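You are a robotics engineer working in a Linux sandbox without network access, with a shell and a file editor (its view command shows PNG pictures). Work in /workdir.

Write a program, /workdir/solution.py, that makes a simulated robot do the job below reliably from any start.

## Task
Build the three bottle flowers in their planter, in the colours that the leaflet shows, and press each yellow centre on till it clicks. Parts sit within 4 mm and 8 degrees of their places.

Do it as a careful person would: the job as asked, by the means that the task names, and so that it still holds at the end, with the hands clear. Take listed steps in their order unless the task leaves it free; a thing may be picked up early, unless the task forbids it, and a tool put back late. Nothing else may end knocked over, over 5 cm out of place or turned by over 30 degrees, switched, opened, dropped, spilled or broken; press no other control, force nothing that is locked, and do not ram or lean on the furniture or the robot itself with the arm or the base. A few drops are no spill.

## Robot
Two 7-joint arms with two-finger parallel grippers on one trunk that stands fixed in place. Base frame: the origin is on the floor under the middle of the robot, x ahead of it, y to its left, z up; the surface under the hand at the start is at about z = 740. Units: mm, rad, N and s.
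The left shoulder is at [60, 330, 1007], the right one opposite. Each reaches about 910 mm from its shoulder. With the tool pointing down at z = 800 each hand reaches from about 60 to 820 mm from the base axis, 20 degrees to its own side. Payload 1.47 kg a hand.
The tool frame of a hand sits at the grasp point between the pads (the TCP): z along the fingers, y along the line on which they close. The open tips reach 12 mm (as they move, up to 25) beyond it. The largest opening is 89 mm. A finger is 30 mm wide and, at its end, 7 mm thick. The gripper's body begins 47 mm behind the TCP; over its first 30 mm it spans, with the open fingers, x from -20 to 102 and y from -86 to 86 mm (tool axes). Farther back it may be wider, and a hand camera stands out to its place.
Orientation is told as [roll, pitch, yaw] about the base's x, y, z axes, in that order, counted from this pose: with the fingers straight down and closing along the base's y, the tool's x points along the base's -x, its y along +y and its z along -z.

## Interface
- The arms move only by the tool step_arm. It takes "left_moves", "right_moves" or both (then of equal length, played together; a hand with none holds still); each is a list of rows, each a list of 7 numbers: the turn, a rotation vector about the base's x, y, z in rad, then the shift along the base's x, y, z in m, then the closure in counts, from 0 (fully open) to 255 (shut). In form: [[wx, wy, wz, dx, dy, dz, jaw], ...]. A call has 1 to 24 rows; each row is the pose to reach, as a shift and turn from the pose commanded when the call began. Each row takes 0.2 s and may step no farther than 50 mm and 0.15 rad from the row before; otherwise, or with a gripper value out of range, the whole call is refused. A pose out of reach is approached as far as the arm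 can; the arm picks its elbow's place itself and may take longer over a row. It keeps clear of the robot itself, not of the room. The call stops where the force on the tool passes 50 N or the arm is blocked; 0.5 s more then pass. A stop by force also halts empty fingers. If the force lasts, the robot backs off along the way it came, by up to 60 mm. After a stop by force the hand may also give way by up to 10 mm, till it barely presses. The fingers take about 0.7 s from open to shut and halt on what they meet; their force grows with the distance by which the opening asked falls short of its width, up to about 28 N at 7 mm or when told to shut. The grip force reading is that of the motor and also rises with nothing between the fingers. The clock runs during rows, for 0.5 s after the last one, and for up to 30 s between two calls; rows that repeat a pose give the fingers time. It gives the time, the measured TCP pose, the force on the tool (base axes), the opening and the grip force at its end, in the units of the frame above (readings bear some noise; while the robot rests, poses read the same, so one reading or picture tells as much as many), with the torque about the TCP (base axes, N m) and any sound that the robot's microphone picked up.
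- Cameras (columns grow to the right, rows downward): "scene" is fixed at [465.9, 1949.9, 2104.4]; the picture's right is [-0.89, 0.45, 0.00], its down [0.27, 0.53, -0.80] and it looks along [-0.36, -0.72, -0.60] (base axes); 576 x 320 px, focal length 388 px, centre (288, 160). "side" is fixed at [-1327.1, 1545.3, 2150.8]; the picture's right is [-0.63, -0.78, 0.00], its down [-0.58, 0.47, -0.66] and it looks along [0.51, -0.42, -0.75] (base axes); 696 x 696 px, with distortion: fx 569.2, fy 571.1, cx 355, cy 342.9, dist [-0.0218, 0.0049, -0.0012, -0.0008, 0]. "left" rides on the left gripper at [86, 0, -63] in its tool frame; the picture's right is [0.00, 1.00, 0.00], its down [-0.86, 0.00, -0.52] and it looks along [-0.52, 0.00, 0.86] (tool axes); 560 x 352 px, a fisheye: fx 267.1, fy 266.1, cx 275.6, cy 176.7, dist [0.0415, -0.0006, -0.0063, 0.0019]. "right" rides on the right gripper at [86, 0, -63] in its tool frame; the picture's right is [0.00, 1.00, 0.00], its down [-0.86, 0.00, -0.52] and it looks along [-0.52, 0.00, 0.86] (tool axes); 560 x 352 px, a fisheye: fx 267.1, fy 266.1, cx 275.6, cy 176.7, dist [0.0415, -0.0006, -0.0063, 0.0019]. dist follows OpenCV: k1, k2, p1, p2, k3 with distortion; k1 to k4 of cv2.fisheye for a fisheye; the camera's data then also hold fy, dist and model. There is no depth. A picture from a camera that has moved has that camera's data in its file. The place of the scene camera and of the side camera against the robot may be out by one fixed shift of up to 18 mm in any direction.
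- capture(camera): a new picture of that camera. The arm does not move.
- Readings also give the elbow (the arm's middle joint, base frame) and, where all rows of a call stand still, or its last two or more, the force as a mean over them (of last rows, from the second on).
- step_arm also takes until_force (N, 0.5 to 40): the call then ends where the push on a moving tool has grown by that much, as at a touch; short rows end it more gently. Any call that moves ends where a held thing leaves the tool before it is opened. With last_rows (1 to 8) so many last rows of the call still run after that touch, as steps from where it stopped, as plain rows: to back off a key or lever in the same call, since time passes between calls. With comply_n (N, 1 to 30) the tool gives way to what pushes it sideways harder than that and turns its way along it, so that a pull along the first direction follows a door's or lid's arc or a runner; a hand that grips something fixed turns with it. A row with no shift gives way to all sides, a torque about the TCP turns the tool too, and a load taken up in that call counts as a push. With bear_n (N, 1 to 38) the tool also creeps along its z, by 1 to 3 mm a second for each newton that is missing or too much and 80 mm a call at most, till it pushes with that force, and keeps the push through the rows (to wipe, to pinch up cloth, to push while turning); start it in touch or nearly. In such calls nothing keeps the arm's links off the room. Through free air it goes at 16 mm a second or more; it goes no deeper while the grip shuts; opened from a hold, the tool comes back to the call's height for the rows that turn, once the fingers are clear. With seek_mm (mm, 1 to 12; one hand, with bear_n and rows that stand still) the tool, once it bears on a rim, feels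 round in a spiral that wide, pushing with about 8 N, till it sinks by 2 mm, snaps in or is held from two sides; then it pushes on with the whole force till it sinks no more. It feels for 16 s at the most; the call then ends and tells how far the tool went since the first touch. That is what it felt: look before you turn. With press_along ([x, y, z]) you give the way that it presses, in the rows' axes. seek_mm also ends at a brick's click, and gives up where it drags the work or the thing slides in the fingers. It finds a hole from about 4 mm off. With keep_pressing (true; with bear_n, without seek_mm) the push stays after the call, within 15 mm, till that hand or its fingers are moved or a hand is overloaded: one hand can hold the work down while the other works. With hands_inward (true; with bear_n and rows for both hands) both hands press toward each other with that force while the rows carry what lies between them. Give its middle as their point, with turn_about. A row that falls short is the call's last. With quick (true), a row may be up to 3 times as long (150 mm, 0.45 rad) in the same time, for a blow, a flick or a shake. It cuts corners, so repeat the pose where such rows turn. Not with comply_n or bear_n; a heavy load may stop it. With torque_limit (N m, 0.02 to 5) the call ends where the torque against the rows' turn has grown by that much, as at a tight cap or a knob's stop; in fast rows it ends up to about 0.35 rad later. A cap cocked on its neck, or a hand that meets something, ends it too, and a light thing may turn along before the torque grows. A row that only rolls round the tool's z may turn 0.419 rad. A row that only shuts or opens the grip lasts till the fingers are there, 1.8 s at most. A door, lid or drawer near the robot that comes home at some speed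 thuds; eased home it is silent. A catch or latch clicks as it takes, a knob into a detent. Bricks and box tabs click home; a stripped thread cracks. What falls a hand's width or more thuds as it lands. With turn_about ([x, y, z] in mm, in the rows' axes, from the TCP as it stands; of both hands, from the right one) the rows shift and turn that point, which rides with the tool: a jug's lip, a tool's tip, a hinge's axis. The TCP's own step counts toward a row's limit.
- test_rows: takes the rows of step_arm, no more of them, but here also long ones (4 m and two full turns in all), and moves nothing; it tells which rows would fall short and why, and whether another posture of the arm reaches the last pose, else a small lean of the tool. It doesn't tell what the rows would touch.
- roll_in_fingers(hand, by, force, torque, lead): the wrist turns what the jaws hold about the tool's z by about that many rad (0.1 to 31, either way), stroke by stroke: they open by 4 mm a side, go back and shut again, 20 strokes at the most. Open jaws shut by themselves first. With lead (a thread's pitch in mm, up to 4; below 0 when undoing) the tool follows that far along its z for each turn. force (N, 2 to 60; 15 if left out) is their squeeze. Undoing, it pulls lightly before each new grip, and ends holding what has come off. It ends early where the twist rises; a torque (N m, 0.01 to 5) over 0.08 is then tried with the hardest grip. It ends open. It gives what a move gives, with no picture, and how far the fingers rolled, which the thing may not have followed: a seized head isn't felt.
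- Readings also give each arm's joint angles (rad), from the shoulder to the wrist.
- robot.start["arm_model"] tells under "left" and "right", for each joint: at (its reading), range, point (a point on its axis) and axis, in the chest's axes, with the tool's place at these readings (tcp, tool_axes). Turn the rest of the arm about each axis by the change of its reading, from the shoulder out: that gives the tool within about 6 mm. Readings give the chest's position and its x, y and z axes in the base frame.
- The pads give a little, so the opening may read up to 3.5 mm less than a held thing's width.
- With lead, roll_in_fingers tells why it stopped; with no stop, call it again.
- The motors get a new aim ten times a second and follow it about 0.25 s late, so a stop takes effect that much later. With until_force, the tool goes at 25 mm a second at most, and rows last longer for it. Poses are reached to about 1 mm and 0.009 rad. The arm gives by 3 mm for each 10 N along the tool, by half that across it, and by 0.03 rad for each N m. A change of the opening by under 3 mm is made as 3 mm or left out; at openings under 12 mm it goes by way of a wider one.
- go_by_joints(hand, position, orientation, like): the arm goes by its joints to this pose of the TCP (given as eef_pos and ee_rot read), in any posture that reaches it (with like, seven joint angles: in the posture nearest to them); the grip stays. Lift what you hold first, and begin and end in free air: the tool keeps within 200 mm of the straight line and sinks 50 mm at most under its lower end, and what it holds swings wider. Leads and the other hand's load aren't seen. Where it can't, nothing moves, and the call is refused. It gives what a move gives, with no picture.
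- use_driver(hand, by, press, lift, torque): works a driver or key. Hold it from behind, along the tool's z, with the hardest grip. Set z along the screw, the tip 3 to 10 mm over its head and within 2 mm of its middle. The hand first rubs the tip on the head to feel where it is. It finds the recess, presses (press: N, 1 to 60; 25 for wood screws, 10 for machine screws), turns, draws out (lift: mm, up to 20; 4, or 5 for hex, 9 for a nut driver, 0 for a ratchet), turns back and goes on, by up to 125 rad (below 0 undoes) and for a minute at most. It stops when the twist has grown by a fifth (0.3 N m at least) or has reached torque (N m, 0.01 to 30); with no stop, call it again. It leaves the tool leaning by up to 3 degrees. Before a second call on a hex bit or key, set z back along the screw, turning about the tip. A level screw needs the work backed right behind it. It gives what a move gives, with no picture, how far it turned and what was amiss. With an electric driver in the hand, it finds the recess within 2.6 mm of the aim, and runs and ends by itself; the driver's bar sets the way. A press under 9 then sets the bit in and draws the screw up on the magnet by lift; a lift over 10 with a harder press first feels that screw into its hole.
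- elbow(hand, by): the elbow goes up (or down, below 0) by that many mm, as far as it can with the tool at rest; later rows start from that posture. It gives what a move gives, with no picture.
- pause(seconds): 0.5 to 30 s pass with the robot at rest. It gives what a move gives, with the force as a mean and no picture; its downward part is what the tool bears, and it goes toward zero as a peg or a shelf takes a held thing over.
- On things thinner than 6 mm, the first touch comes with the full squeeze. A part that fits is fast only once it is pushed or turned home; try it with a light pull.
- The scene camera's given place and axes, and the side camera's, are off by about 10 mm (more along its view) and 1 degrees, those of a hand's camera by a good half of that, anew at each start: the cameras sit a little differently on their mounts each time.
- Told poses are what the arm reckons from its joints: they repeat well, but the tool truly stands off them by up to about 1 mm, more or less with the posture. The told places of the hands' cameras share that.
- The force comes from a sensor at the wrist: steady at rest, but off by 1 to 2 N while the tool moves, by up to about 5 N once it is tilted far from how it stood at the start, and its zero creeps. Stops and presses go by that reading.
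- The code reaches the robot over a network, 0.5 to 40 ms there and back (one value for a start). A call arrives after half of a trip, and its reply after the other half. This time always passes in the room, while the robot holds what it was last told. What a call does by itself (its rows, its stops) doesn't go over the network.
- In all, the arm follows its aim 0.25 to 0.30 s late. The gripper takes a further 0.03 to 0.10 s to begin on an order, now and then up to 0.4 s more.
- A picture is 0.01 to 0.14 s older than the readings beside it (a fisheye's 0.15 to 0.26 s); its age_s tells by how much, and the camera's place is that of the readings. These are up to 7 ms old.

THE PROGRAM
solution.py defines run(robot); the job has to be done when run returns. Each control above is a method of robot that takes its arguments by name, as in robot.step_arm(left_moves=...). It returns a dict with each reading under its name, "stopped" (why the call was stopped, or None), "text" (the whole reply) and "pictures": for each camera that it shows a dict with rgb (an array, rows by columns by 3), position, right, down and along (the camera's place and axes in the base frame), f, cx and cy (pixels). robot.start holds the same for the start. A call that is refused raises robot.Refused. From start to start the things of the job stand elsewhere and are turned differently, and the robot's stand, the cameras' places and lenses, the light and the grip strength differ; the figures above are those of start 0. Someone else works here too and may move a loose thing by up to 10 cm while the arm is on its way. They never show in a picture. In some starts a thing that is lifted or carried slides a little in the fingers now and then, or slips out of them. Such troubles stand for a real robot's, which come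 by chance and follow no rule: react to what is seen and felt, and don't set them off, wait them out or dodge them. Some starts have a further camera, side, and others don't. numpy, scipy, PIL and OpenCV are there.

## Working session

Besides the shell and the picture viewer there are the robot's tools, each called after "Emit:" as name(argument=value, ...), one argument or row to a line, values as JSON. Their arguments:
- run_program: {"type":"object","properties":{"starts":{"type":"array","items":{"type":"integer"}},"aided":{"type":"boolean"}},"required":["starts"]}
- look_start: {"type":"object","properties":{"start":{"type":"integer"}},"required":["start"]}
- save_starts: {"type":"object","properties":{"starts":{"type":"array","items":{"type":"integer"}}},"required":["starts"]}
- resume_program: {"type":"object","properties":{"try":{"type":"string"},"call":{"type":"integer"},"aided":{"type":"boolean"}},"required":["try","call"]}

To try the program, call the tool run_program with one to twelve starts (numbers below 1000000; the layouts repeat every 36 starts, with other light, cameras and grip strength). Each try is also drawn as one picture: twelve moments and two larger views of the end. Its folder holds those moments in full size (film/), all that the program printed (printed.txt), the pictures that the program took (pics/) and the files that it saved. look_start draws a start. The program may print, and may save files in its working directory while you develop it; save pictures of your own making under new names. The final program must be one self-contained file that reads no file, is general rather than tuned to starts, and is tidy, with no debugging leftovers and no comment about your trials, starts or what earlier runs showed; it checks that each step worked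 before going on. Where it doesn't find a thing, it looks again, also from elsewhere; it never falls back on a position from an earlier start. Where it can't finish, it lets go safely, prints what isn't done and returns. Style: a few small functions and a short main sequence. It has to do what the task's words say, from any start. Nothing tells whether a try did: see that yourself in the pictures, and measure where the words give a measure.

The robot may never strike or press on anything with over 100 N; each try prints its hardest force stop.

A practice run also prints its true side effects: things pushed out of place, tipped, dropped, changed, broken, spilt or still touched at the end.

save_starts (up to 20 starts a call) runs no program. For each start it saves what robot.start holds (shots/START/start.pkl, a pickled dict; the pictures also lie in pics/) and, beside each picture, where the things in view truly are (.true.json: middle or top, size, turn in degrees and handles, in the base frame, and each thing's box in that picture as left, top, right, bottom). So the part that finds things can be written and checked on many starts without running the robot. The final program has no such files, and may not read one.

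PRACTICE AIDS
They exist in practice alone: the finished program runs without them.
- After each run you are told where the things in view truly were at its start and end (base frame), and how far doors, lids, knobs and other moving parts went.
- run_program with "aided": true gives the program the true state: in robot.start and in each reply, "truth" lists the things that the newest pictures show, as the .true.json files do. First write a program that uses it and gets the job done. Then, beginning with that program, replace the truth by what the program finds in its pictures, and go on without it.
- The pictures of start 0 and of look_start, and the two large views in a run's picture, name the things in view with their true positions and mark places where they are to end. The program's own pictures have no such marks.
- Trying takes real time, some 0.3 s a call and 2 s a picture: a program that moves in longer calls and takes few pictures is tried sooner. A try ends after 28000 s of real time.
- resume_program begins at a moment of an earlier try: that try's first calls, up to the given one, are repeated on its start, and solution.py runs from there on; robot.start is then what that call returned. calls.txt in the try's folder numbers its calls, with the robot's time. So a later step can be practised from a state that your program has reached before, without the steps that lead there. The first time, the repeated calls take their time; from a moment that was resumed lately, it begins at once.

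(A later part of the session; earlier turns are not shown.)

```bash
cd /workdir && cat mk.sh && wc -l src/* exp/* && cat src/10_geom.py src/20_shapes.py src/30_vision.py
```

```text
#!/bin/bash
# mk.sh [extra files]: builds solution.py
cd /workdir; python3 - "$@" <<'P'
import glob,sys
t=[open(f).read().strip('\n') for f in sorted(glob.glob('src/[0-8]*.py'))+sys.argv[1:]]
open('solution.py','w').write('\n\n\n'.join(t)+'\n')
P
python3 -m py_compile solution.py && wc -l solution.py
   66 src/10_geom.py
   99 src/20_shapes.py
  173 src/30_vision.py
   30 src/35_arm.py
  197 src/40_hand.py
  134 src/50_find.py
  117 src/60_plan.py
   84 src/65_table.py
  352 src/70_work.py
   13 src/90_main.py
   29 exp/common.py
   45 exp/debug.py
   30 exp/e1.py
   72 exp/e2.py
   22 exp/e3.py
   14 exp/e4.py
 1477 total
from copy import copy
from dataclasses import dataclass
from functools import lru_cache
from itertools import permutations

import cv2
import numpy as np
from scipy.optimize import least_squares
from scipy.spatial.transform import Rotation

# ---------------------------------------------------------------- frames (mm, rad)

TABLE = 740.0
UP = np.array([0.0, 0.0, 1.0])
TOOL_DOWN = np.diag([-1.0, 1.0, -1.0])


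def turn(vector):
    return Rotation.from_rotvec(np.array(vector, float)).as_matrix()


def turn_vector(matrix):
    return Rotation.from_matrix(matrix).as_rotvec()


def frame(position=(0, 0, 0), rotation=np.eye(3)):
    pose = np.eye(4)
    pose[:3, :3], pose[:3, 3] = rotation, position
    return pose


def upright(position, yaw=0.0):
    return frame(position, turn(UP * yaw))


def moved(pose, shift):
    return frame(shift) @ pose


def apply(pose, points):
    return np.asarray(points, float) @ pose[:3, :3].T + pose[:3, 3]


def inverse(pose):
    return np.linalg.inv(pose)


def unit(vector):
    return vector / (np.linalg.norm(vector, axis=-1, keepdims=True) + 1e-12)


def yaw_of(pose):
    return np.arctan2(pose[1, 0] - pose[0, 1], pose[0, 0] + pose[1, 1])


def tilt_of(pose):
    return np.arccos(np.clip(pose[2, 2], -1, 1))


def wrap(angle, period=2 * np.pi):
    return (angle + period / 2) % period - period / 2


def ramp(value, low, high):
    return np.clip((value - low) / (high - low), 0, 1)

# ---------------------------------------------------------------- the kit, as convex pieces by colour
# Each part's frame has its origin in the middle of its foot and z along its axis.

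def disc(radius, height, x=0.0, corners=24):
    angles = np.arange(corners) * 2 * np.pi / corners
    return np.stack([x + radius * np.cos(angles), radius * np.sin(angles), np.full(corners, float(height))], 1)


def rod(radius, low, high, x=0.0, corners=24):
    return np.vstack([disc(radius, low, x, corners), disc(radius, high, x, corners)])


def box(xs, ys, zs):
    return np.array([[x, y, z] for x in xs for y in ys for z in zs], float)


def pieces_of(shape, pose):
    return [apply(pose, piece) for pieces in shape.values() for piece in pieces]


def ring_pieces(petals, height, middle, length, width, rise):
    angles = np.linspace(-1.95, 1.95, 13)
    x = np.append(middle + length * np.cos(angles), [8, 8])
    y = np.append(width * np.sin(angles), [3.9, -3.9])
    petal = np.stack([x, y, np.polyval(rise[1:], x - 8) + rise[0] * y * y], 1)
    return [rod(9, 0, height)] + [petal @ turn(UP * k * 2 * np.pi / petals).T for k in range(petals)]


def leaf(root, tip, low, high):
    return np.array([[root + (tip - root) * t, side * width, low + (high - low) * t - 14 * t * (1 - t)]
                     for t, width in zip(np.linspace(0, 1, 6), (2.7, 7.3, 9.1, 8.2, 5.0, 0.2)) for side in (-1, 1)])


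def finger_slab(half_width, tip, ys):
    angles = np.linspace(0, np.pi / 2, 4)
    edge = [(side * (half_width - 3 + 3 * np.cos(a)), tip - 3 + 3 * np.sin(a)) for side in (-1, 1) for a in angles]
    return np.array([[x, y, z] for x, z in edge + [(-half_width, -8), (half_width, -8)] for y in ys])


POTS = [(94.0, 46.0), (0.0, 80.0), (-94.0, 60.0)]  # place along the planter and height, from the white dot's end
PLANTER = {"soil": [disc(25.3, height, x, 32) for x, height in POTS],
           "clay": [box((-124.5, 124.5), (-34.7, 34.7), (0, 15))]
           + [piece for x, height in POTS for piece in (rod(31, height - 10, height, x, 32), rod(27, 15, height - 10, x))]}
STEM = {"green": [rod(3.78, 0, 138.3, corners=16)], "yellow": [rod(3.78, 138.3, 154, corners=16)]}
STEM_TIP = {"yellow": STEM["yellow"]}
POT_TOP = {"soil": [disc(25.3, 0, corners=32)], "dark": [disc(4.2, 0)]}
SLEEVE = {"green": [rod(6.5, 0, 76, corners=16), leaf(6, 39.5, 8.8, 38.7), leaf(-6, -37.6, 22, 47.6)]}
CENTRE = {"yellow": [np.vstack([rod(13.25, 0, 12.5), disc(12.1, 14)])]}
LARGE_RING = ring_pieces(6, 19, 28.7, 12.3, 13.9, (0.0117, 0.0007, 0.38, -0.3))
SMALL_RING = ring_pieces(5, 18, 21.4, 8.5, 11.0, (0.0192, 0.0159, 0.18, 1.4))
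OPEN_FINGERS = {"dark": [finger_slab(half_width, tip, side * np.array(ys)) for side in (-1, 1)
                         for half_width, tip, ys in ((14.7, 10.6, (44.45, 46.45)), (15, 12, (46.45, 51.8)))]}

SHEET = frame((0, 0, 4), turn([0, 0.524, 0]))  # the leaflet's frame lies in the middle of its foot, x toward its back
LEAFLET = {"white": [apply(SHEET, box((0,), (-211, 211), (0, 301)))]}
EASEL = [box((x, x + 10), (-214, 214), (0, min(x + 16, 306 - x, 156) * 1.73)) for x in range(-3, 305, 10)]
RACK_BAR, PEG = box((-101, 101), (-13, 13), (0, 26)), rod(4, 0, 26)
PRINTED_RINGS = {"large ring": [(120, 58), (151.5, 72), (183, 71)],  # across and up the sheet, pot by pot
                 "small ring": [(120, 77), (151.5, 92), (183, 91)]}


@dataclass(eq=False)
class Kind:
    """A kind of part. Heights on a flower count from the top of its pot."""
    name: str
    colours: tuple
    pieces: object
    width: float    # between the fingers
    grip: float     # how far above its foot the fingers end
    draw: float     # how far it is lifted to come clear of what it stands in
    mouth: float    # height of its foot as it begins to slide on
    seat: float     # height of its foot at the end
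    period: float   # the turn after which it looks the same; 0 if it is round
    yaw: float      # its turn against the planter in the leaflet

    def shape(self, colour):
        return self.pieces if isinstance(self.pieces, dict) else {colour: self.pieces}


KINDS = [Kind("stem", ("green",) * 3, STEM, 7.5, 106, 40, 0, -30, 0, 0),
         Kind("sleeve", ("green",) * 3, SLEEVE, 13, 60, 35, 124, 0, 2 * np.pi, 0.44),
         Kind("large ring", ("red", "pink", "purple"), LARGE_RING, 18, 8.5, 30, 124, 76, np.pi / 3, 0),
         Kind("small ring", ("blue", "white", "orange"), SMALL_RING, 18, 9, 30, 124, 95, np.pi / 2.5, 0.52),
         Kind("centre", ("yellow",) * 3, CENTRE, 26.5, 2.5, 30, 124, 114, 0, 0)]
STEM_KIND, SLEEVE_KIND, CENTRE_KIND = KINDS[0], KINDS[1], KINDS[4]


class Part:
    def __init__(self, kind, colour):
        self.kind, self.colour, self.shape = kind, colour, kind.shape(colour)
        self.name = f"{colour} {kind.name}"
        self.corners = np.concatenate(pieces_of(self.shape, frame()))
        self.height = self.corners[:, 2].max()
        self.radius = np.hypot(*self.corners[:, :2].T).max()
        self.skin = np.vstack([self.corners[::3], (self.corners[::3] + self.corners[::3].mean(0)) / 2])
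        self.pose, self.pot, self.clicked = None, None, False

    def middle(self, pose=None):
        return apply(self.pose if pose is None else pose, UP * self.height / 2)
# ---------------------------------------------------------------- pictures

# Hue, half width of the hue band and least saturation, with the table top taken as grey.
HUES = {"blue": (217, 22, 0.25), "purple": (272, 22, 0.2), "pink": (338, 13, 0.2),
        "red": (2, 7, 0.42), "orange": (23, 7, 0.55), "yellow": (50, 11, 0.45),
        "green": (112, 45, 0.22), "clay": (14, 6.5, 0.4), "wood": (34, 8, 0.25)}


class View:
    """One fisheye picture with the pose of its camera."""

    def __init__(self, picture, pose, balance=np.ones(3), hidden=None):
        self.picture, self.pose, self.hidden = picture, pose, hidden
        self.rgb = picture["rgb"].astype(np.float32) * np.float32(balance)
        self.focal = np.array([picture["f"], picture["fy"]])
        self.middle = np.array([picture["cx"], picture["cy"]])
        self.maps = {}

    def stretch(self, angle):
        return np.polyval([*self.picture["dist"][::-1], 1.0], angle * angle)

    def local(self, points):
        return (np.asarray(points, float) - self.pose[:3, 3]) @ self.pose[:3, :3]

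    def project(self, points):
        local = self.local(points)
        radius = np.hypot(local[..., 0], local[..., 1])[..., None] + 1e-9
        angle = np.minimum(np.arctan2(radius, local[..., 2:]), 1.5)
        return self.middle + self.focal * local[..., :2] / radius * angle * self.stretch(angle)

    def rays(self, pixels):
        flat = (np.asarray(pixels, float) - self.middle) / self.focal
        angle = radius = np.linalg.norm(flat, axis=-1, keepdims=True) + 1e-9
        for _ in range(5):
            angle = radius / self.stretch(angle)
        return np.concatenate([flat / radius * np.sin(angle), np.cos(angle)], -1) @ self.pose[:3, :3].T

    def at_height(self, pixels, height):
        rays = self.rays(pixels)
        return self.pose[:3, 3] + rays * (height - self.pose[2, 3]) / np.minimum(rays[..., 2:], -1e-3)

    def sees(self, pixels):
        """Which of these pixels lie within the picture and beside the fingers."""
        rows, columns = self.rgb.shape[:2]
        x, y = np.moveaxis(np.round(pixels).astype(int), -1, 0)
        inside = (x > 3) & (x < columns - 4) & (y > 3) & (y < rows - 4)
        inside &= np.linalg.norm((pixels - self.middle) / self.focal, axis=-1) < 1.08
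        if self.hidden is not None:
            inside &= ~self.hidden[y.clip(0, rows - 1), x.clip(0, columns - 1)]
        return inside

    def in_frame(self, pose):
        """The same picture for work in another frame."""
        view = copy(self)
        view.pose = inverse(pose) @ self.pose
        return view

    def without(self, pieces):
        """The same picture with what these pieces cover left out."""
        view = copy(self)
        view.hidden = self.hidden | (cv2.dilate(silhouette(self, pieces), np.ones((3, 3), np.uint8)) > 0)
        return view

    def likeness(self, colour):
        """For each pixel, from 0 to 1, how much it has this colour."""
        if colour not in self.maps:
            if "hsv" not in self.maps:
                self.maps["hsv"] = cv2.cvtColor(cv2.GaussianBlur(self.rgb, (0, 0), 0.8), cv2.COLOR_RGB2HSV)
            self.maps[colour] = np.float32(colour_score(colour, *cv2.split(self.maps["hsv"])))
        return self.maps[colour]


def colour_score(colour, hue, saturation, value):
    if colour == "dark":
        return ramp(value, 95, 45)
    if colour == "soil":
        return ramp(abs(wrap(hue - 26, 360)), 13, 7) * ramp(saturation, 0.54, 0.42) \
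            * ramp(saturation, 0.1, 0.2) * ramp(value, 175, 140)
    if colour == "white":
        warm = ramp(saturation * np.cos(np.radians(hue - 38)), 0.02, 0.06) * ramp(abs(wrap(hue - 40, 360)), 45, 25)
        return ramp(saturation, 0.3, 0.2) * np.maximum(warm * ramp(value, 70, 110), ramp(value, 185, 225))
    middle, width, least = HUES[colour]
    return ramp(abs(wrap(hue - middle, 360)), 1.25 * width, 0.75 * width) \
        * ramp(saturation, least - 0.08, least + 0.08) * ramp(value, 15, 30)


def outline(view, piece, spacing=2.5):
    """Points along the silhouette of a convex piece, with their pixels and outward normals."""
    local = view.local(piece)
    if local[:, 2].min() < 15:
        return np.zeros((0, 3)), np.zeros((0, 2)), np.zeros((0, 2))
    hull = cv2.convexHull(np.float32(local[:, :2] / local[:, 2:]), returnPoints=False)[:, 0]
    corners = piece[np.append(hull, hull[0])]
    run = np.append(0, np.cumsum(np.linalg.norm(np.diff(view.project(corners), axis=0), axis=1) + 1e-6))
    marks = np.linspace(0, run[-1] - 0.2, max(8, int(run[-1] / spacing)), endpoint=False)
    points, ahead = (np.stack([np.interp(marks + gap, run, c) for c in corners.T], 1) for gap in (0, 0.2))
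    pixels = view.project(points)
    return points, pixels, unit(view.project(ahead) - pixels)[:, ::-1] * (1, -1)


def silhouette(view, pieces):
    mask = np.zeros(view.rgb.shape[:2], np.uint8)
    for piece in pieces:
        pixels = outline(view, piece)[1]
        if len(pixels):
            cv2.fillPoly(mask, [np.int32(np.round(pixels * 8))], 1, shift=3)
    return mask


def sample(image, pixels):
    pixels = np.float32(pixels)
    return cv2.remap(image, pixels[..., 0], pixels[..., 1], cv2.INTER_LINEAR, borderMode=cv2.BORDER_REPLICATE)


def match_edges(view, pieces, colour, reach):
    """Pairs the visible silhouette of the pieces with edges of that colour up to `reach` pixels off."""
    points, pixels, normals = (np.concatenate(a) for a in zip(*(outline(view, p) for p in pieces)))
    keep = view.sees(pixels - 2 * normals) & view.sees(pixels + 2 * normals)
    if keep.any() and len(pieces) > 1:
        cover = np.float32(silhouette(view, pieces))
        keep &= sample(cover, pixels[:, None] + normals[:, None] * [[2.0], [3.5]]).max(1) < 0.4
    points, pixels, normals = points[keep], pixels[keep], normals[keep]
    if not len(points):
        return points, pixels, normals, np.zeros(0, bool)
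    offsets = np.arange(-reach - 1.5, reach + 1.6, 0.5)
    profile = sample(view.likeness(colour), pixels[:, None] + normals[:, None] * offsets[:, None])
    drop = profile[:, :-6] - profile[:, 6:]
    best = np.argmax(drop * (1 - 0.4 * (offsets[3:-3] / reach) ** 2), axis=1)
    found = drop[np.arange(len(best)), best] > 0.3
    edges = pixels + normals * offsets[best + 3, None]
    for _ in range(2):
        across = sample(view.rgb, edges[:, None] + normals[:, None] * np.linspace(-2, 2, 9)[:, None])
        step = across[:, :1] - across[:, -1:]
        share = np.clip(((across - across[:, -1:]) * step).sum(2) / ((step * step).sum(2) + 1), 0, 1)
        edges = edges + normals * np.clip((share.sum(1, keepdims=True) - 0.5) / 2 - 2, -0.8, 0.8)
    return points, edges, normals, found & view.sees(edges)


def fit(views, shape, pose, freedom, reaches=(8, 5, 3, 2)):
    """Moves a shape ({colour: convex pieces}) onto its edges in the views.

    `freedom` is the expected error of `pose`: three shifts and three turns along the base's axes.
    Returns the pose and the share of the visible silhouette that lies on an edge.
    """
    pivot = apply(pose, np.concatenate(sum(shape.values(), [])).mean(0))
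    freedom, change, share = np.array(freedom, float), np.zeros(6), 0.0

    def placed(change):
        shift, spin = np.split(change * freedom, 2)
        return frame(pivot + shift, turn(spin)) @ frame(-pivot) @ pose

    def gaps(change):
        now = placed(change)
        return np.concatenate([((view.project(apply(now, points)) - edges) * normals).sum(1)
                               for view, points, edges, normals in pairs])

    for reach in reaches:
        now, pairs, visible = placed(change), [], 0
        for view in views:
            for colour, pieces in shape.items():
                points, edges, normals, found = match_edges(view, [apply(now, p) for p in pieces], colour, reach)
                pairs.append((view, apply(inverse(now), points[found]), edges[found], normals[found]))
                visible += len(found)
        if sum(len(pair[1]) for pair in pairs) < 8:
            return now, 0.0
        for _ in range(3):
            gap = gaps(change)
            slope = np.stack([(gaps(change + step) - gap) * 1e3 for step in np.eye(6) * 1e-3], 1)
            weight = 0.5 / (1 + (gap / (0.25 * reach)) ** 2)
            change -= np.linalg.solve(slope.T * weight @ slope + np.eye(6), slope.T @ (weight * gap) + change)
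        share = np.sum(np.exp(-0.7 * gaps(change) ** 2)) / visible
    return placed(change), share
```

```bash
cd /workdir && cat src/35_arm.py src/40_hand.py src/50_find.py
```

```text
# ---------------------------------------------------------------- the arm, with its elbow up

UPPER_ARM, FOREARM, FARTHEST = 297.7, 351.2, 640.0


def dot(first, second):
    return (first * second).sum(-1, keepdims=True)


def posture(shoulder, poses):
    """The seven joint angles for tool poses (any leading shape), with the places of the wrist and the elbow."""
    tool_x, tool_z = poses[..., :3, 0], poses[..., :3, 2]
    flange = poses[..., :3, 3] - 247 * tool_z
    offset = unit((flange - shoulder) * (1, 1, 0))
    for _ in range(6):
        wrist = flange - 76 * offset
        ahead = unit(wrist - shoulder)
        above = unit(UP - ahead * ahead[..., 2:])
        span = np.linalg.norm(wrist - shoulder, axis=-1, keepdims=True)
        rise, fall = (np.arccos(np.clip((a * a + span * span - b * b) / (2 * a * span), -1, 1))
                      for a, b in ((UPPER_ARM, FOREARM), (FOREARM, UPPER_ARM)))
        forearm = ahead * np.cos(fall + 0.222) - above * np.sin(fall + 0.222)
        offset = unit(offset + unit(forearm - tool_z * dot(forearm, tool_z)))
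    sideways, sign = np.cross(above, ahead), np.sign(shoulder[1])
    angles = [-sign * np.arctan2(ahead[..., 1:2], ahead[..., :1]), np.arccos(ahead[..., 2:]) - rise - 0.177, 0 * span,
              rise + fall + 0.4, -sign * np.arctan2(dot(tool_z, sideways), dot(tool_z, np.cross(sideways, forearm))),
              np.arccos(dot(forearm, tool_z)),
              sign * np.arctan2(dot(np.cross(tool_x, offset), tool_z), dot(offset, tool_x))]
    elbow = shoulder + UPPER_ARM * (ahead * np.cos(rise) + above * np.sin(rise))
    return np.concatenate(angles, -1), wrist, elbow
# ---------------------------------------------------------------- a hand with its camera

FULL_OPENING = 88.9
CAMERA = frame((86, 0, -63), turn([0, -0.5438, 0]) @ turn(UP * np.pi / 2))


def tool_pose(position, heading=0.0, lean=0.6):
    """The fingers lean from straight down toward the heading, with the camera on that side."""
    return frame(position, turn(UP * heading) @ turn([0, -lean, 0]) @ turn(UP * np.pi) @ TOOL_DOWN)


def heading_of(pose):
    return yaw_of(pose[:3, :3] @ tool_pose((0, 0, 0), 0, 0)[:3, :3].T)


def finger_advance(opening):
    """How much farther the tips reach than when they are fully open."""
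    return np.interp(opening, (0, 15, 33, 60, 75, FULL_OPENING), (13, 13, 12, 8, 4.5, 0))


def finger_pieces(opening):
    """A generous cover of both fingers and their links, in the tool's frame."""
    y, z = opening / 2, finger_advance(opening)
    return [piece * (1, side, 1) for side in (-1, 1) for piece in (
        box((-15.5, 15.5), (y - 0.3, y + 7.8), (z - 30, z + 12.5)),
        box((-12, 12), (y, y + 14), (z - 32, z - 1)),
        np.vstack([box((-18, 18), (y, y + 17), (z - 25, z - 45)), box((-12, 12), (y + 50,), (z - 55,))]))]


class Hand:
    def __init__(self, robot, side):
        self.robot, self.side = robot, side
        self.sign = 1 if side == "left" else -1
        self.shoulder = np.array([60.0, 330.0 * self.sign, 1007.0])
        self.camera, self.balance, self.bias, self.jaw = CAMERA, np.ones(3), np.zeros(3), 0
        self.read(robot.start)

    def read(self, reply):
        self.reply = reply
        self.pose = frame(reply[self.side + "_eef_pos"] + self.bias,
                          Rotation.from_euler("xyz", reply[self.side + "_ee_rot"]).as_matrix() @ TOOL_DOWN)
        self.opening = reply[self.side + "_width"]
        self.force = np.array(reply[self.side + "_contact_force"], float)
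        return reply

    def rows(self, poses, origin):
        return [[*turn_vector(pose[:3, :3] @ origin[:3, :3].T), *(pose - origin)[:3, 3] / 1000, self.jaw]
                for pose in poses]

    def play(self, rows, **options):
        return self.read(self.robot.step_arm(**{self.side + "_moves": np.array(rows, float).tolist()}, **options))

    def bearing(self, pose):
        return np.arctan2(*(pose[:3, 3] - self.shoulder)[1::-1])

    def path(self, start, goal, pace):
        """Poses along a straight line that starts and ends gently and never winds the wrist round its back."""
        first, last = (self.bearing(pose) + wrap(heading_of(pose) - self.bearing(pose)) for pose in (start, goal))
        lean = turn(-UP * first) @ start[:3, :3]
        bend = turn_vector(turn(-UP * last) @ goal[:3, :3] @ lean.T)
        shift = (goal - start)[:3, 3]
        steps = max(np.linalg.norm(shift) / pace, np.hypot(last - first + bend[2], np.hypot(*bend[:2])) / 0.13)
        speeds = np.ones(int(steps) + 2)
        speeds[[0, -1]] = 0.5
        return [frame(start[:3, 3] + t * shift, turn(UP * (first + t * (last - first))) @ turn(t * bend) @ lean)
                for t in np.cumsum(speeds) / speeds.sum()]

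    def go(self, *goals, pace=40.0):
        """Moves through free air by way of the goals. Tells whether the last one was reached."""
        origin, poses = self.pose, []
        for start, goal in zip((self.pose, *goals), goals):
            poses += self.path(start, goal, pace) if abs(goal - start).max() > 1e-3 else []
        poses += [goals[-1]] * 2
        for first in range(0, len(poses), 22):
            batch = poses[first:first + 22]
            if self.play(self.rows(batch, origin))["stopped"] or not self.near(batch[-1], 6):
                self.rest()
                return False
            origin = batch[-1]
        return True

    def swing(self, pose):
        """Goes by the joints to a pose high above the work, which also puts the elbow up and unwinds the wrist."""
        self.read(self.robot.go_by_joints(
            hand=self.side, position=(pose[:3, 3] - self.bias).tolist(), like=posture(self.shoulder, pose)[0].tolist(),
            orientation=Rotation.from_matrix(pose[:3, :3] @ TOOL_DOWN).as_euler("xyz").tolist()))

    def near(self, pose, distance):
        return np.linalg.norm((pose - self.pose)[:3, 3]) < distance \
            and np.linalg.norm(turn_vector(pose[:3, :3] @ self.pose[:3, :3].T)) < distance / 100

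    def slide(self, shift, step=6.0, **options):
        """A straight move from the pose last commanded, as is needed in touch with something."""
        count = int(np.clip(np.ceil(np.linalg.norm(shift) / step), 1, 22))
        rows = [[0, 0, 0, *np.multiply(shift, k / count / 1000), self.jaw] for k in range(1, count + 1)]
        return self.play(rows + rows[-1:] * 2, **options)

    def feel(self, shift, force, step=5.0):
        """A straight move that ends at a touch. Tells whether it went all the way."""
        return not self.slide(shift, step, until_force=force)["stopped"]

    def rest(self):
        return self.read(self.robot.pause(seconds=0.5))

    def open(self, opening):
        self.jaw = float(np.interp(opening, (0, 32.8, 60.7, FULL_OPENING), (255, 160, 80, 0)))
        return self.slide((0, 0, 0))

    def view(self, picture, opening):
        view = View(picture, self.camera)
        hidden = cv2.dilate(silhouette(view, finger_pieces(opening)), np.ones((3, 3), np.uint8)) > 0
        return View(picture, told_tool(picture) @ self.camera, self.balance, hidden)

    def capture(self):
        """A picture; its pose is steadier than the tool's reading, which is brought in line with it."""
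        picture = self.robot.capture(camera=self.side)["pictures"][self.side]
        self.pose = told_tool(picture)
        self.bias = self.pose[:3, 3] - self.reply[self.side + "_eef_pos"]
        return picture

    def look(self):
        return self.view(self.capture(), self.opening)

    def calibrate(self, place):
        """Finds how the camera sits on its mount, and its colour cast, by turning it on the spot."""
        pictures = []
        for heading, lean in ((0, 0.5), (0.7, 0.5), (0, 0.1), (-0.7, 0.5)):
            pose = tool_pose((0, 0, 0), heading, lean)
            self.go(moved(pose, place - apply(pose, self.camera[:3, 3])))
            pictures.append(self.capture())
            if len(pictures) == 1:
                self.camera = seat_by_fingers(pictures[0], self.camera)
        self.camera = self.camera @ frame(rotation=turn(turn_by_features(pictures, self.camera)))
        still = np.median([picture["rgb"] for picture in pictures], axis=0)
        self.camera = seat_by_fingers(dict(pictures[0], rgb=still), self.camera)
        self.balance = table_balance([self.view(picture, self.opening) for picture in pictures])
        return pictures


def told_tool(picture):
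    axes = np.array([picture["right"], picture["down"], picture["along"]]).T
    return frame(picture["position"], turn(turn_vector(axes))) @ inverse(CAMERA)


def seat_by_fingers(picture, camera):
    """Shifts the camera so that the open fingers lie where its picture shows them."""
    view = View(picture, camera)
    starts = [frame(camera[:3, 2] * depth) for depth in (0, -8, 8, -16, 16)]
    fits = [fit([view], OPEN_FINGERS, start, (10, 10, 10, 0, 0, 0), (14, 8, 4, 2, 2)) for start in starts]
    return inverse(max(fits, key=lambda result: result[1])[0]) @ camera


def turn_by_features(pictures, camera):
    """The small turn of the camera with which pictures from one spot agree on where their features lie."""
    sift, spots, pairs = cv2.SIFT_create(contrastThreshold=0.015, enable_precise_upscale=True), [], []
    for picture in pictures:
        view = View(picture, camera)
        clear = 1 - cv2.dilate(silhouette(view, finger_pieces(FULL_OPENING)), np.ones((15, 15), np.uint8))
        points, marks = sift.detectAndCompute(cv2.cvtColor(picture["rgb"], cv2.COLOR_RGB2GRAY), clear)
        if len(points) > 10:
            rays = View(picture, np.eye(4)).rays([point.pt for point in points])
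            spots.append((told_tool(picture) @ camera, rays, marks))
    for index, (pose, rays, marks) in enumerate(spots):
        for other, other_rays, other_marks in spots[:index]:
            good = [a for a, b in cv2.BFMatcher().knnMatch(marks, other_marks, k=2) if a.distance < 0.75 * b.distance]
            pairs.append((pose, rays[[m.queryIdx for m in good]], other, other_rays[[m.trainIdx for m in good]]))

    def misses(spin):
        gaps = [spin * 0.1]
        for pose, rays, other, other_rays in pairs:
            rays = rays @ (pose[:3, :3] @ turn(spin)).T
            parallax = (pose - other)[:3, 3] * np.maximum(-rays[:, 2:], 0) / (pose[2, 3] - TABLE)
            gaps.append((unit(rays + parallax) - other_rays @ (other[:3, :3] @ turn(spin)).T).ravel())
        return np.concatenate(gaps)

    spin = np.zeros(3)
    for scale in (0.01, 0.003, 0.0015):
        spin = least_squares(misses, spin, loss="cauchy", f_scale=scale).x
    return spin


def table_balance(views):
    """Gains for red, green and blue that make the table top a middle grey."""
    pixels = np.mgrid[10:550:5, 10:340:5].reshape(2, -1).T
    colours = []
    for view in views:
        x, y, _ = view.at_height(pixels, TABLE).T
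        near = view.sees(pixels) & (abs(x - view.pose[0, 3]) < 200) & (abs(y - view.pose[1, 3]) < 300)
        colours.append(view.picture["rgb"][pixels[near, 1], pixels[near, 0]] + 1.0)
    colours = np.concatenate(colours)
    tint = np.log(colours / colours.mean(1, keepdims=True))
    middle = np.array([0.0, 0.0, 0.04])
    for spread in (0.15, 0.08, 0.05, 0.04):
        chosen = np.linalg.norm(tint - middle, axis=1) < spread
        middle = np.median(tint[chosen], axis=0)
    return 125 / np.median(colours[chosen].mean(1)) / np.exp(middle)

# ---------------------------------------------------------------- finding things

CELL = 2.5
GRID = np.stack(np.meshgrid(np.arange(150, 1050, CELL), np.arange(-760, 780, CELL), indexing="ij"), -1)


def plan_map(views, colour, height):
    """How far the views agree that each cell of the grid has this colour at this height."""
    total, count = np.zeros(GRID.shape[:2], np.float32), np.zeros(GRID.shape[:2], np.float32)
    for view in views:
        if height not in view.maps:
            view.maps[height] = np.float32(view.project(np.insert(GRID, 2, height, axis=2)))
        seen = view.sees(view.maps[height])
        total += sample(view.likeness(colour), view.maps[height]) * seen
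        count += seen
    return total / (count + 0.3)


def spots(score, radius, count):
    """The places of the best round patches in a map."""
    inner, outer = (cv2.GaussianBlur(score, (0, 0), radius * k / CELL) for k in (0.5, 1.2))
    score, size = inner - outer, 2 * int(radius / CELL) + 1
    rows, columns = np.nonzero((score == cv2.dilate(score, np.ones((size, size), np.uint8))) & (score > 0.04))
    return GRID[rows, columns][np.argsort(-score[rows, columns])[:count]]


def oblong(score, depth, length, yaws, allowed=True):
    """The pose on the table of the best oblong patch in a map; it is `length` long along its own y."""
    along = np.linspace(-0.45, 0.45, 8)
    score, best = cv2.GaussianBlur(score, (0, 0), 1.5), (-np.inf, None)
    for yaw in yaws:
        kernel = np.zeros((2 * int(length / 2 / CELL) + 15,) * 2, np.float32)
        for side in (-1, 1):
            for gap, weight in ((-6, 1), (6, -1)):
                marks = np.vstack([box((side * (depth / 2 + gap),), along * length, (0,)),
                                   box(along * depth, (side * (length / 2 + gap),), (0,))]) @ turn(UP * yaw).T
                np.add.at(kernel, tuple(np.int32(np.round(marks[:, :2] / CELL)).T + len(kernel) // 2), weight)
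        match = cv2.filter2D(score, -1, kernel) * allowed
        if match.max() > best[0]:
            best = match.max(), upright([*GRID[np.unravel_index(match.argmax(), match.shape)], TABLE], yaw)
    return best[1]


def best_views(views, point, count=4):
    seeing = [view for view in views if view.sees(view.project(point + box((-15, 15), (-15, 15), (0,)))).all()]
    return sorted(seeing, key=lambda view: np.linalg.norm(view.local(point)))[:count]


def settle(views, shape, starts, freedom, enough=0.8, reaches=(10, 6, 4, 2.5, 2)):
    """The best of the fits from these starts, the likeliest of which come first."""
    best = starts[0], 0.0
    for start in starts:
        result = fit(views, shape, start, freedom, reaches)
        if result[1] > best[1] + 0.02:
            best = result
        if best[1] > enough:
            break
    return best


def find_planter(views):
    guess = oblong(plan_map(views, "clay", TABLE + 13), 70, 250, np.arange(0, np.pi, 0.1))
    starts = [guess @ upright((0, 0, 0), yaw) for yaw in (-np.pi / 2, np.pi / 2)]
    return settle(best_views(views, guess[:3, 3], 6), PLANTER, starts, (15, 15, 2, 0, 0, 0.1), 1)


def find_leaflet(views, planter):
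    behind = (GRID[..., 0] > planter[0, 3]) & (abs(GRID[..., 1] - planter[1, 3]) < 300)
    guess = oblong(plan_map(views, "white", TABLE + 3), 20, 420, np.arange(-0.6, 0.6, 0.04), behind)
    return fit(views, LEAFLET, guess @ frame((-10, 0, 0)), (15, 15, 0, 0, 0, 0.05), (10, 6, 4, 2))


def read_leaflet(views, leaflet, kind):
    """The colours of a kind of ring, pot by pot, as they are printed."""
    def chroma(rgb):
        return np.array([rgb[0] - (rgb[1] + rgb[2]) / 2, 0.866 * (rgb[1] - rgb[2])])

    def tint(view, spot):
        patch, around = (sample(view.rgb, view.project(apply(leaflet @ SHEET, box(
            (0,), spot[0] + np.linspace(-wide, wide, 15), spot[1] + np.linspace(-high, high, 15))))[None])[0]
            for wide, high in ((9, 4), (25, 40)))
        return chroma(patch.mean(0) / np.percentile(around, 85, axis=0))

    def agreement(colours):
        hues = [np.exp(1j * np.radians(HUES[colour][0])) if colour in HUES else 0j for colour in colours]
        return sum(t @ (hue.real, hue.imag) / (np.linalg.norm(t) + 0.05) for t, hue in zip(tints, hues))

    tints = [sum(tint(view, spot) for view in best_views(views, apply(leaflet @ SHEET, (0, *spot)), 3))
             for spot in PRINTED_RINGS[kind.name]]
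    return max(permutations(kind.colours), key=agreement)


def rest_poses(part, place, fallen=False):
    """Ways in which a part may rest with its middle over this place, the likeliest first."""
    period, tall = part.kind.period, part.height > 50
    yaws = np.arange(0, period, 0.53 if tall else period / 2.9) if period else [0.0]
    ways = [turn(UP * yaw) for yaw in yaws]
    if not tall:
        tips = [turn(UP * way) @ turn([0.45, 0, 0]) @ turn(-UP * way) for way in np.arange(5) * np.pi / 2.5]
        ways += [tip @ way for tip in tips for way in ways]
        ways += [way @ turn([np.pi, 0, 0]) for way in ways if fallen]
    if fallen and (tall or not period):
        ways += [turn(UP * way) @ turn([np.pi / 2, 0, 0]) @ turn(UP * roll)
                 for way in np.arange(0, 2 * np.pi, 0.4) for roll in ((0, np.pi) if period else (0,))]
    lows = [((part.corners - UP * part.height / 2) @ way.T)[:, 2].min() for way in ways]
    return [frame(place - UP * low, way) @ frame(-UP * part.height / 2) for way, low in zip(ways, lows)]


def find_parts(views, part, count, heights, fallen=False):
    """Up to so many poses of parts like this one, the surest first; their colour shows at these heights."""
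    score = np.min([plan_map(views, part.colour, height) for height in heights], axis=0)
    standing, found = part.height > 50 and not fallen, []
    for place in spots(score, 8 if part.height > 50 else part.radius, count + 4):
        starts = rest_poses(part, np.append(place, TABLE + 9 if standing else heights[0] - 8), fallen)
        freedom = (8, 8, 5, 0.01, 0.01, 0.3) if standing else (8, 8, 5, 0.15, 0.15, 0.3)
        pose, share = settle(best_views(views, part.middle(starts[0]), 5), part.shape, starts, freedom)
        if share > 0.35 and all(np.linalg.norm((pose - other)[:2, 3]) > 20 for _, other in found):
            found.append((share, pose))
        if sum(share > 0.6 for share, _ in found) >= count:
            break
    return [pose for _, pose in sorted(found, key=lambda result: -result[0])[:count]]


def find_kit(views):
    """All the parts; those that the views don't show have no pose."""
    parts = []
    for kind in KINDS:
        heights = {STEM_KIND: (800, 840, 875), SLEEVE_KIND: (785, 815)}.get(kind, (753,))
        for colour in dict.fromkeys(kind.colours):
            alike = [Part(kind, colour) for _ in range(kind.colours.count(colour))]
            for part, pose in zip(alike, find_parts(views, alike[0], len(alike), heights)):
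                part.pose = pose
            parts += alike
    return parts
```

```bash
cd /workdir && cat src/60_plan.py src/65_table.py
```

```text
# ---------------------------------------------------------------- room to move

BARRED = 100.0
MARGINS = ((1, BARRED), (2, 3.0), (4, 1.0), (8, 0.3))  # cells of room beside the hand, and the cost of lacking them


def surface(xs, ys, zs, spacing):
    axes = [np.linspace(low, high, int(np.ceil((high - low) / spacing)) + 1) for low, high in (xs, ys, zs)]
    points = box(*axes)
    return points[((points == points.min(0)) | (points == points.max(0))).any(1)]


@lru_cache
def hand_points(opening):
    """Points on the outside of the gripper and its camera, in the tool's frame."""
    y, z = opening / 2, finger_advance(opening)
    finger = np.vstack([surface((-12, 12), (y, y + 7.3), (z - 30, z + 12), 6),
                        surface((-15, 15), (y, y + 7.3), (z - 30, z + 9), 6),
                        surface((-12, 12), (y + 7, y + 14), (z - 32, z - 1), 8),
                        surface((-20, 20), (y + 7, y + 26), (z - 45, z - 22), 9),
                        surface((-16, 16), (y + 26, y + 54), (-80, z - 38), 9)])
    return np.vstack([finger, finger * (1, -1, 1), surface((-29, 29), (-55, 55), (-95, -41), 10),
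                      surface((-39, 39), (-55, 55), (-135, -95), 10), surface((-62, -39), (-24, 24), (-124, -72), 10),
                      surface((29, 114), (-27, 27), (-125, -74), 10), surface((70, 114), (-27, 27), (-74, -48), 10)])


def cells(points):
    index = np.int32((points[..., :2] - GRID[0, 0]) / CELL + 0.5)
    return index[..., 0].clip(0, GRID.shape[0] - 1), index[..., 1].clip(0, GRID.shape[1] - 1)


def round_kernel(radius):
    return cv2.getStructuringElement(cv2.MORPH_ELLIPSE, (2 * radius + 1,) * 2)


def paint(heights, pieces):
    for piece in pieces:
        mask = np.zeros(heights.shape, np.uint8)
        cv2.fillConvexPoly(mask, cv2.convexHull(np.stack(cells(piece)[::-1], 1)), 1)
        np.maximum(heights, mask * np.float32(piece[:, 2].max()), out=heights)
    return heights


def strain(shoulder, poses):
    """The cost of tool poses to the arm: 0 if it is at ease, BARRED or more beyond its limits."""
    angles, wrist, _ = posture(shoulder, poses)
    span, aside = (np.linalg.norm((wrist - shoulder)[..., :axes], axis=-1) for axes in (3, 2))
    limits = ((span, 570, FARTHEST), (span, 270, 180), (aside, 200, 110), (angles[..., 5], 0.6, 0.22),
              (abs(angles[..., 4]), 1.1, 1.9), (abs(angles[..., 6]), 1.2, 2.7),
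              (-np.sign(shoulder[1]) * poses[..., 1, 3], 150, 340))
    used = np.array([(value - easy) / (limit - easy) for value, easy, limit in limits]).clip(0)
    return (used ** 2 + BARRED * (used > 1)).sum(0)


class Room:
    """The heights of everything on the table, against which poses of a hand are weighed."""

    def __init__(self, heights):
        self.levels = [cv2.dilate(heights, round_kernel(room)) for room, _ in MARGINS]

    def crowding(self, shoulder, poses, points):
        points = points @ np.swapaxes(poses[..., :3, :3], -1, -2) + poses[..., None, :3, 3]
        where = cells(points)
        cost = sum(price * (points[..., 2] < level[where]).any(-1) for level, (_, price) in zip(self.levels, MARGINS))
        _, wrist, elbow = posture(shoulder, poses)
        joints = [poses[..., :3, 3] - back * poses[..., :3, 2] for back in (160, 205, 247)]
        joints += [wrist + share * (elbow - wrist) for share in (0, 0.15, 0.3, 0.45, 0.6)]
        belly = np.stack(joints, -2)[..., None, :] + np.vstack([disc(40, -20, 0, 8), disc(22, -48, 0, 5)])
        gap = (belly[..., 2] - self.levels[-1][cells(belly)]).min((-1, -2), initial=np.inf)
        return cost + BARRED * (gap < 5) + ramp(gap, 35, 5)

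    def cost(self, shoulder, poses, points, lifted=None):
        """The cost of tool poses, which are approached from the `lifted` ones."""
        cost = np.maximum(strain(shoulder, poses), strain(shoulder, poses if lifted is None else lifted))
        cost[cost < BARRED] += self.crowding(shoulder, poses[cost < BARRED], points)
        return cost

    def route(self, hand, goal, points, gap):
        """Goals that lead up, across and down, no higher than it takes to pass `gap` over everything."""
        best = np.inf, None
        for height in np.arange(max(hand.pose[2, 3], goal[2, 3]), 1300, 25):
            goals = [within_reach(hand.shoulder, moved(end, UP * (height - end[2, 3]))) for end in (hand.pose, goal)]
            cost = height / 200
            for start, end, sink in zip((hand.pose, *goals), (*goals, goal), (0, gap, 0)):
                poses = np.array(hand.path(start, end, 30))
                cost += 3 * self.crowding(hand.shoulder, shifted(poses, -UP * sink), points).max()
                cost += strain(hand.shoulder, poses).max()
            best = min(best, (cost, goals + [goal]), key=lambda way: way[0])
            if best[0] < height / 200 + 0.6:
                break
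        return best[1]


def within_reach(shoulder, pose):
    for _ in range(4):
        arm = posture(shoulder, pose)[1] - shoulder
        pose = moved(pose, -unit(arm * (1, 1, 0)) * max(0, np.linalg.norm(arm) - FARTHEST + 8))
    return pose


def grip_pose(kind, heading, lean):
    """The tool's pose in a part's frame, with the lower corner of the fingertips beside the part's axis."""
    pose, tip = tool_pose((0, 0, 0), heading, lean), 12 + finger_advance(kind.width)
    pad = apply(pose, (-6 * np.clip(lean / 0.3, -1, 1), 0, tip - 6))
    corner = (tip - 3) * np.cos(lean) + 12 * abs(np.sin(lean)) + 3
    return moved(pose, (-pad[0], -pad[1], kind.grip + corner))


def way_out(poses):
    """The most upward direction in which open fingers come off a part."""
    return unit(UP - poses[..., :3, 1] * poses[..., 2:3, 1])


def shifted(poses, shifts):
    poses = np.array(poses)
    poses[..., :3, 3] += shifts
    return poses
# ---------------------------------------------------------------- the work table

HEADINGS = np.arange(60) * np.pi / 30
LEANS = {-0.2: 2.0, 0.0: 0.5, 0.15: 0.15, 0.3: 0.0, 0.45: 0.0, 0.6: 0.15, 0.75: 0.6, 0.95: 4.0, 1.2: 5.0, 1.4: 6.0}


@lru_cache
def all_grips(kind):
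    return np.array([[grip_pose(kind, heading, lean) for heading in HEADINGS] for lean in LEANS])


def play_of(kind):
    """How far the fingers open round a part."""
    return kind.width + (9 if kind.period and kind.grip < 20 else 14)


def yaws_of(kind):
    """The turns against the planter in which a part looks as in the leaflet."""
    return kind.yaw + np.arange(0, 2 * np.pi - 0.01, kind.period or HEADINGS[1])


class Table:
    """What is known of the planter, the fixtures and the parts."""

    def __init__(self, planter, leaflet, wood, parts):
        self.planter, self.leaflet, self.wood, self.parts = planter, leaflet, wood, parts
        self.boards = np.zeros(wood.shape, np.uint8)
        for contour in cv2.findContours(np.uint8(wood > 0.6), cv2.RETR_EXTERNAL, cv2.CHAIN_APPROX_SIMPLE)[0]:
            if cv2.contourArea(contour) * CELL ** 2 > 150 ** 2:
                cv2.fillConvexPoly(self.boards, np.int32(np.round(cv2.boxPoints(cv2.minAreaRect(contour)))), 1)
        stems = np.array([part.pose[:3, 3] for part in parts if part.kind is STEM_KIND])
        line = np.linalg.svd(stems - stems.mean(0))[2][0]
        fixtures = [apply(upright(stems.mean(0), np.arctan2(line[1], line[0])), RACK_BAR)]
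        fixtures += [PEG + part.pose[:3, 3] for part in parts if part.kind is SLEEVE_KIND]
        self.ground = paint(np.float32(TABLE + 9 * self.boards), fixtures + [apply(leaflet, slab) for slab in EASEL])

    def pieces(self, without=()):
        return [piece for part in self.parts if part.pose is not None and part not in without
                for piece in pieces_of(part.shape, part.pose)]

    def room(self, without=(), extra=()):
        return Room(paint(self.ground.copy(), [*pieces_of(PLANTER, self.planter), *self.pieces(without), *extra]))

    def flower(self, pot):
        return [part for part in self.parts if part.pot == pot]

    def on_pot(self, pot, height, yaw=0.0):
        return self.planter @ upright((POTS[pot][0], 0, POTS[pot][1] + height), yaw)

    def built(self, last):
        """The pieces of all three flowers as they will stand once this kind of part is on them."""
        return [piece for kind in KINDS[:KINDS.index(last) + 1] for pot in range(3)
                for piece in pieces_of(kind.shape(""), self.on_pot(pot, kind.seat, kind.yaw))]

    def move_planter(self, pose):
        for part in self.parts:
            if part.pot is not None:
                part.pose = pose @ inverse(self.planter) @ part.pose
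        self.planter = pose

    def free_spots(self, radius):
        """Level places between and on the boards where a part has room."""
        heights = paint(self.ground.copy(), pieces_of(PLANTER, self.planter) + self.pieces())
        between = cv2.fillConvexPoly(np.zeros_like(self.boards), cv2.convexHull(cv2.findNonZero(self.boards)), 1)
        kernel = round_kernel(int((radius + 12) / CELL))
        bare = np.uint8(between & np.where(self.boards, self.wood > 0.8, heights == TABLE))
        free = (cv2.erode(bare, kernel) > 0) & (cv2.dilate(heights, kernel) == cv2.erode(heights, kernel))
        return np.dstack([GRID, heights])[::8, ::8][free[::8, ::8]]

    def pick_costs(self, hand, part, room):
        poses = part.pose @ all_grips(part.kind)
        lifted = shifted(poses, way_out(poses) * part.kind.draw)
        return room.cost(hand.shoulder, poses, hand_points(play_of(part.kind)), lifted) \
            + np.array([*LEANS.values()])[:, None]

    def place_costs(self, hand, kind, pot, poses):
        lifted = shifted(poses, UP * (kind.mouth - kind.seat + 12))
        return self.room(self.flower(pot)).cost(hand.shoulder, poses, hand_points(play_of(kind)), lifted)

    def onward_costs(self, hand, kind, pot):
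        """For each grip, the cost of the easiest way to put a part that is held so on this pot."""
        costs = self.place_costs(hand, kind, pot, self.on_pot(pot, kind.seat, kind.yaw) @ all_grips(kind))
        ways = len(yaws_of(kind))
        return np.tile(costs.reshape(len(LEANS), ways, -1).min(1), ways)
```

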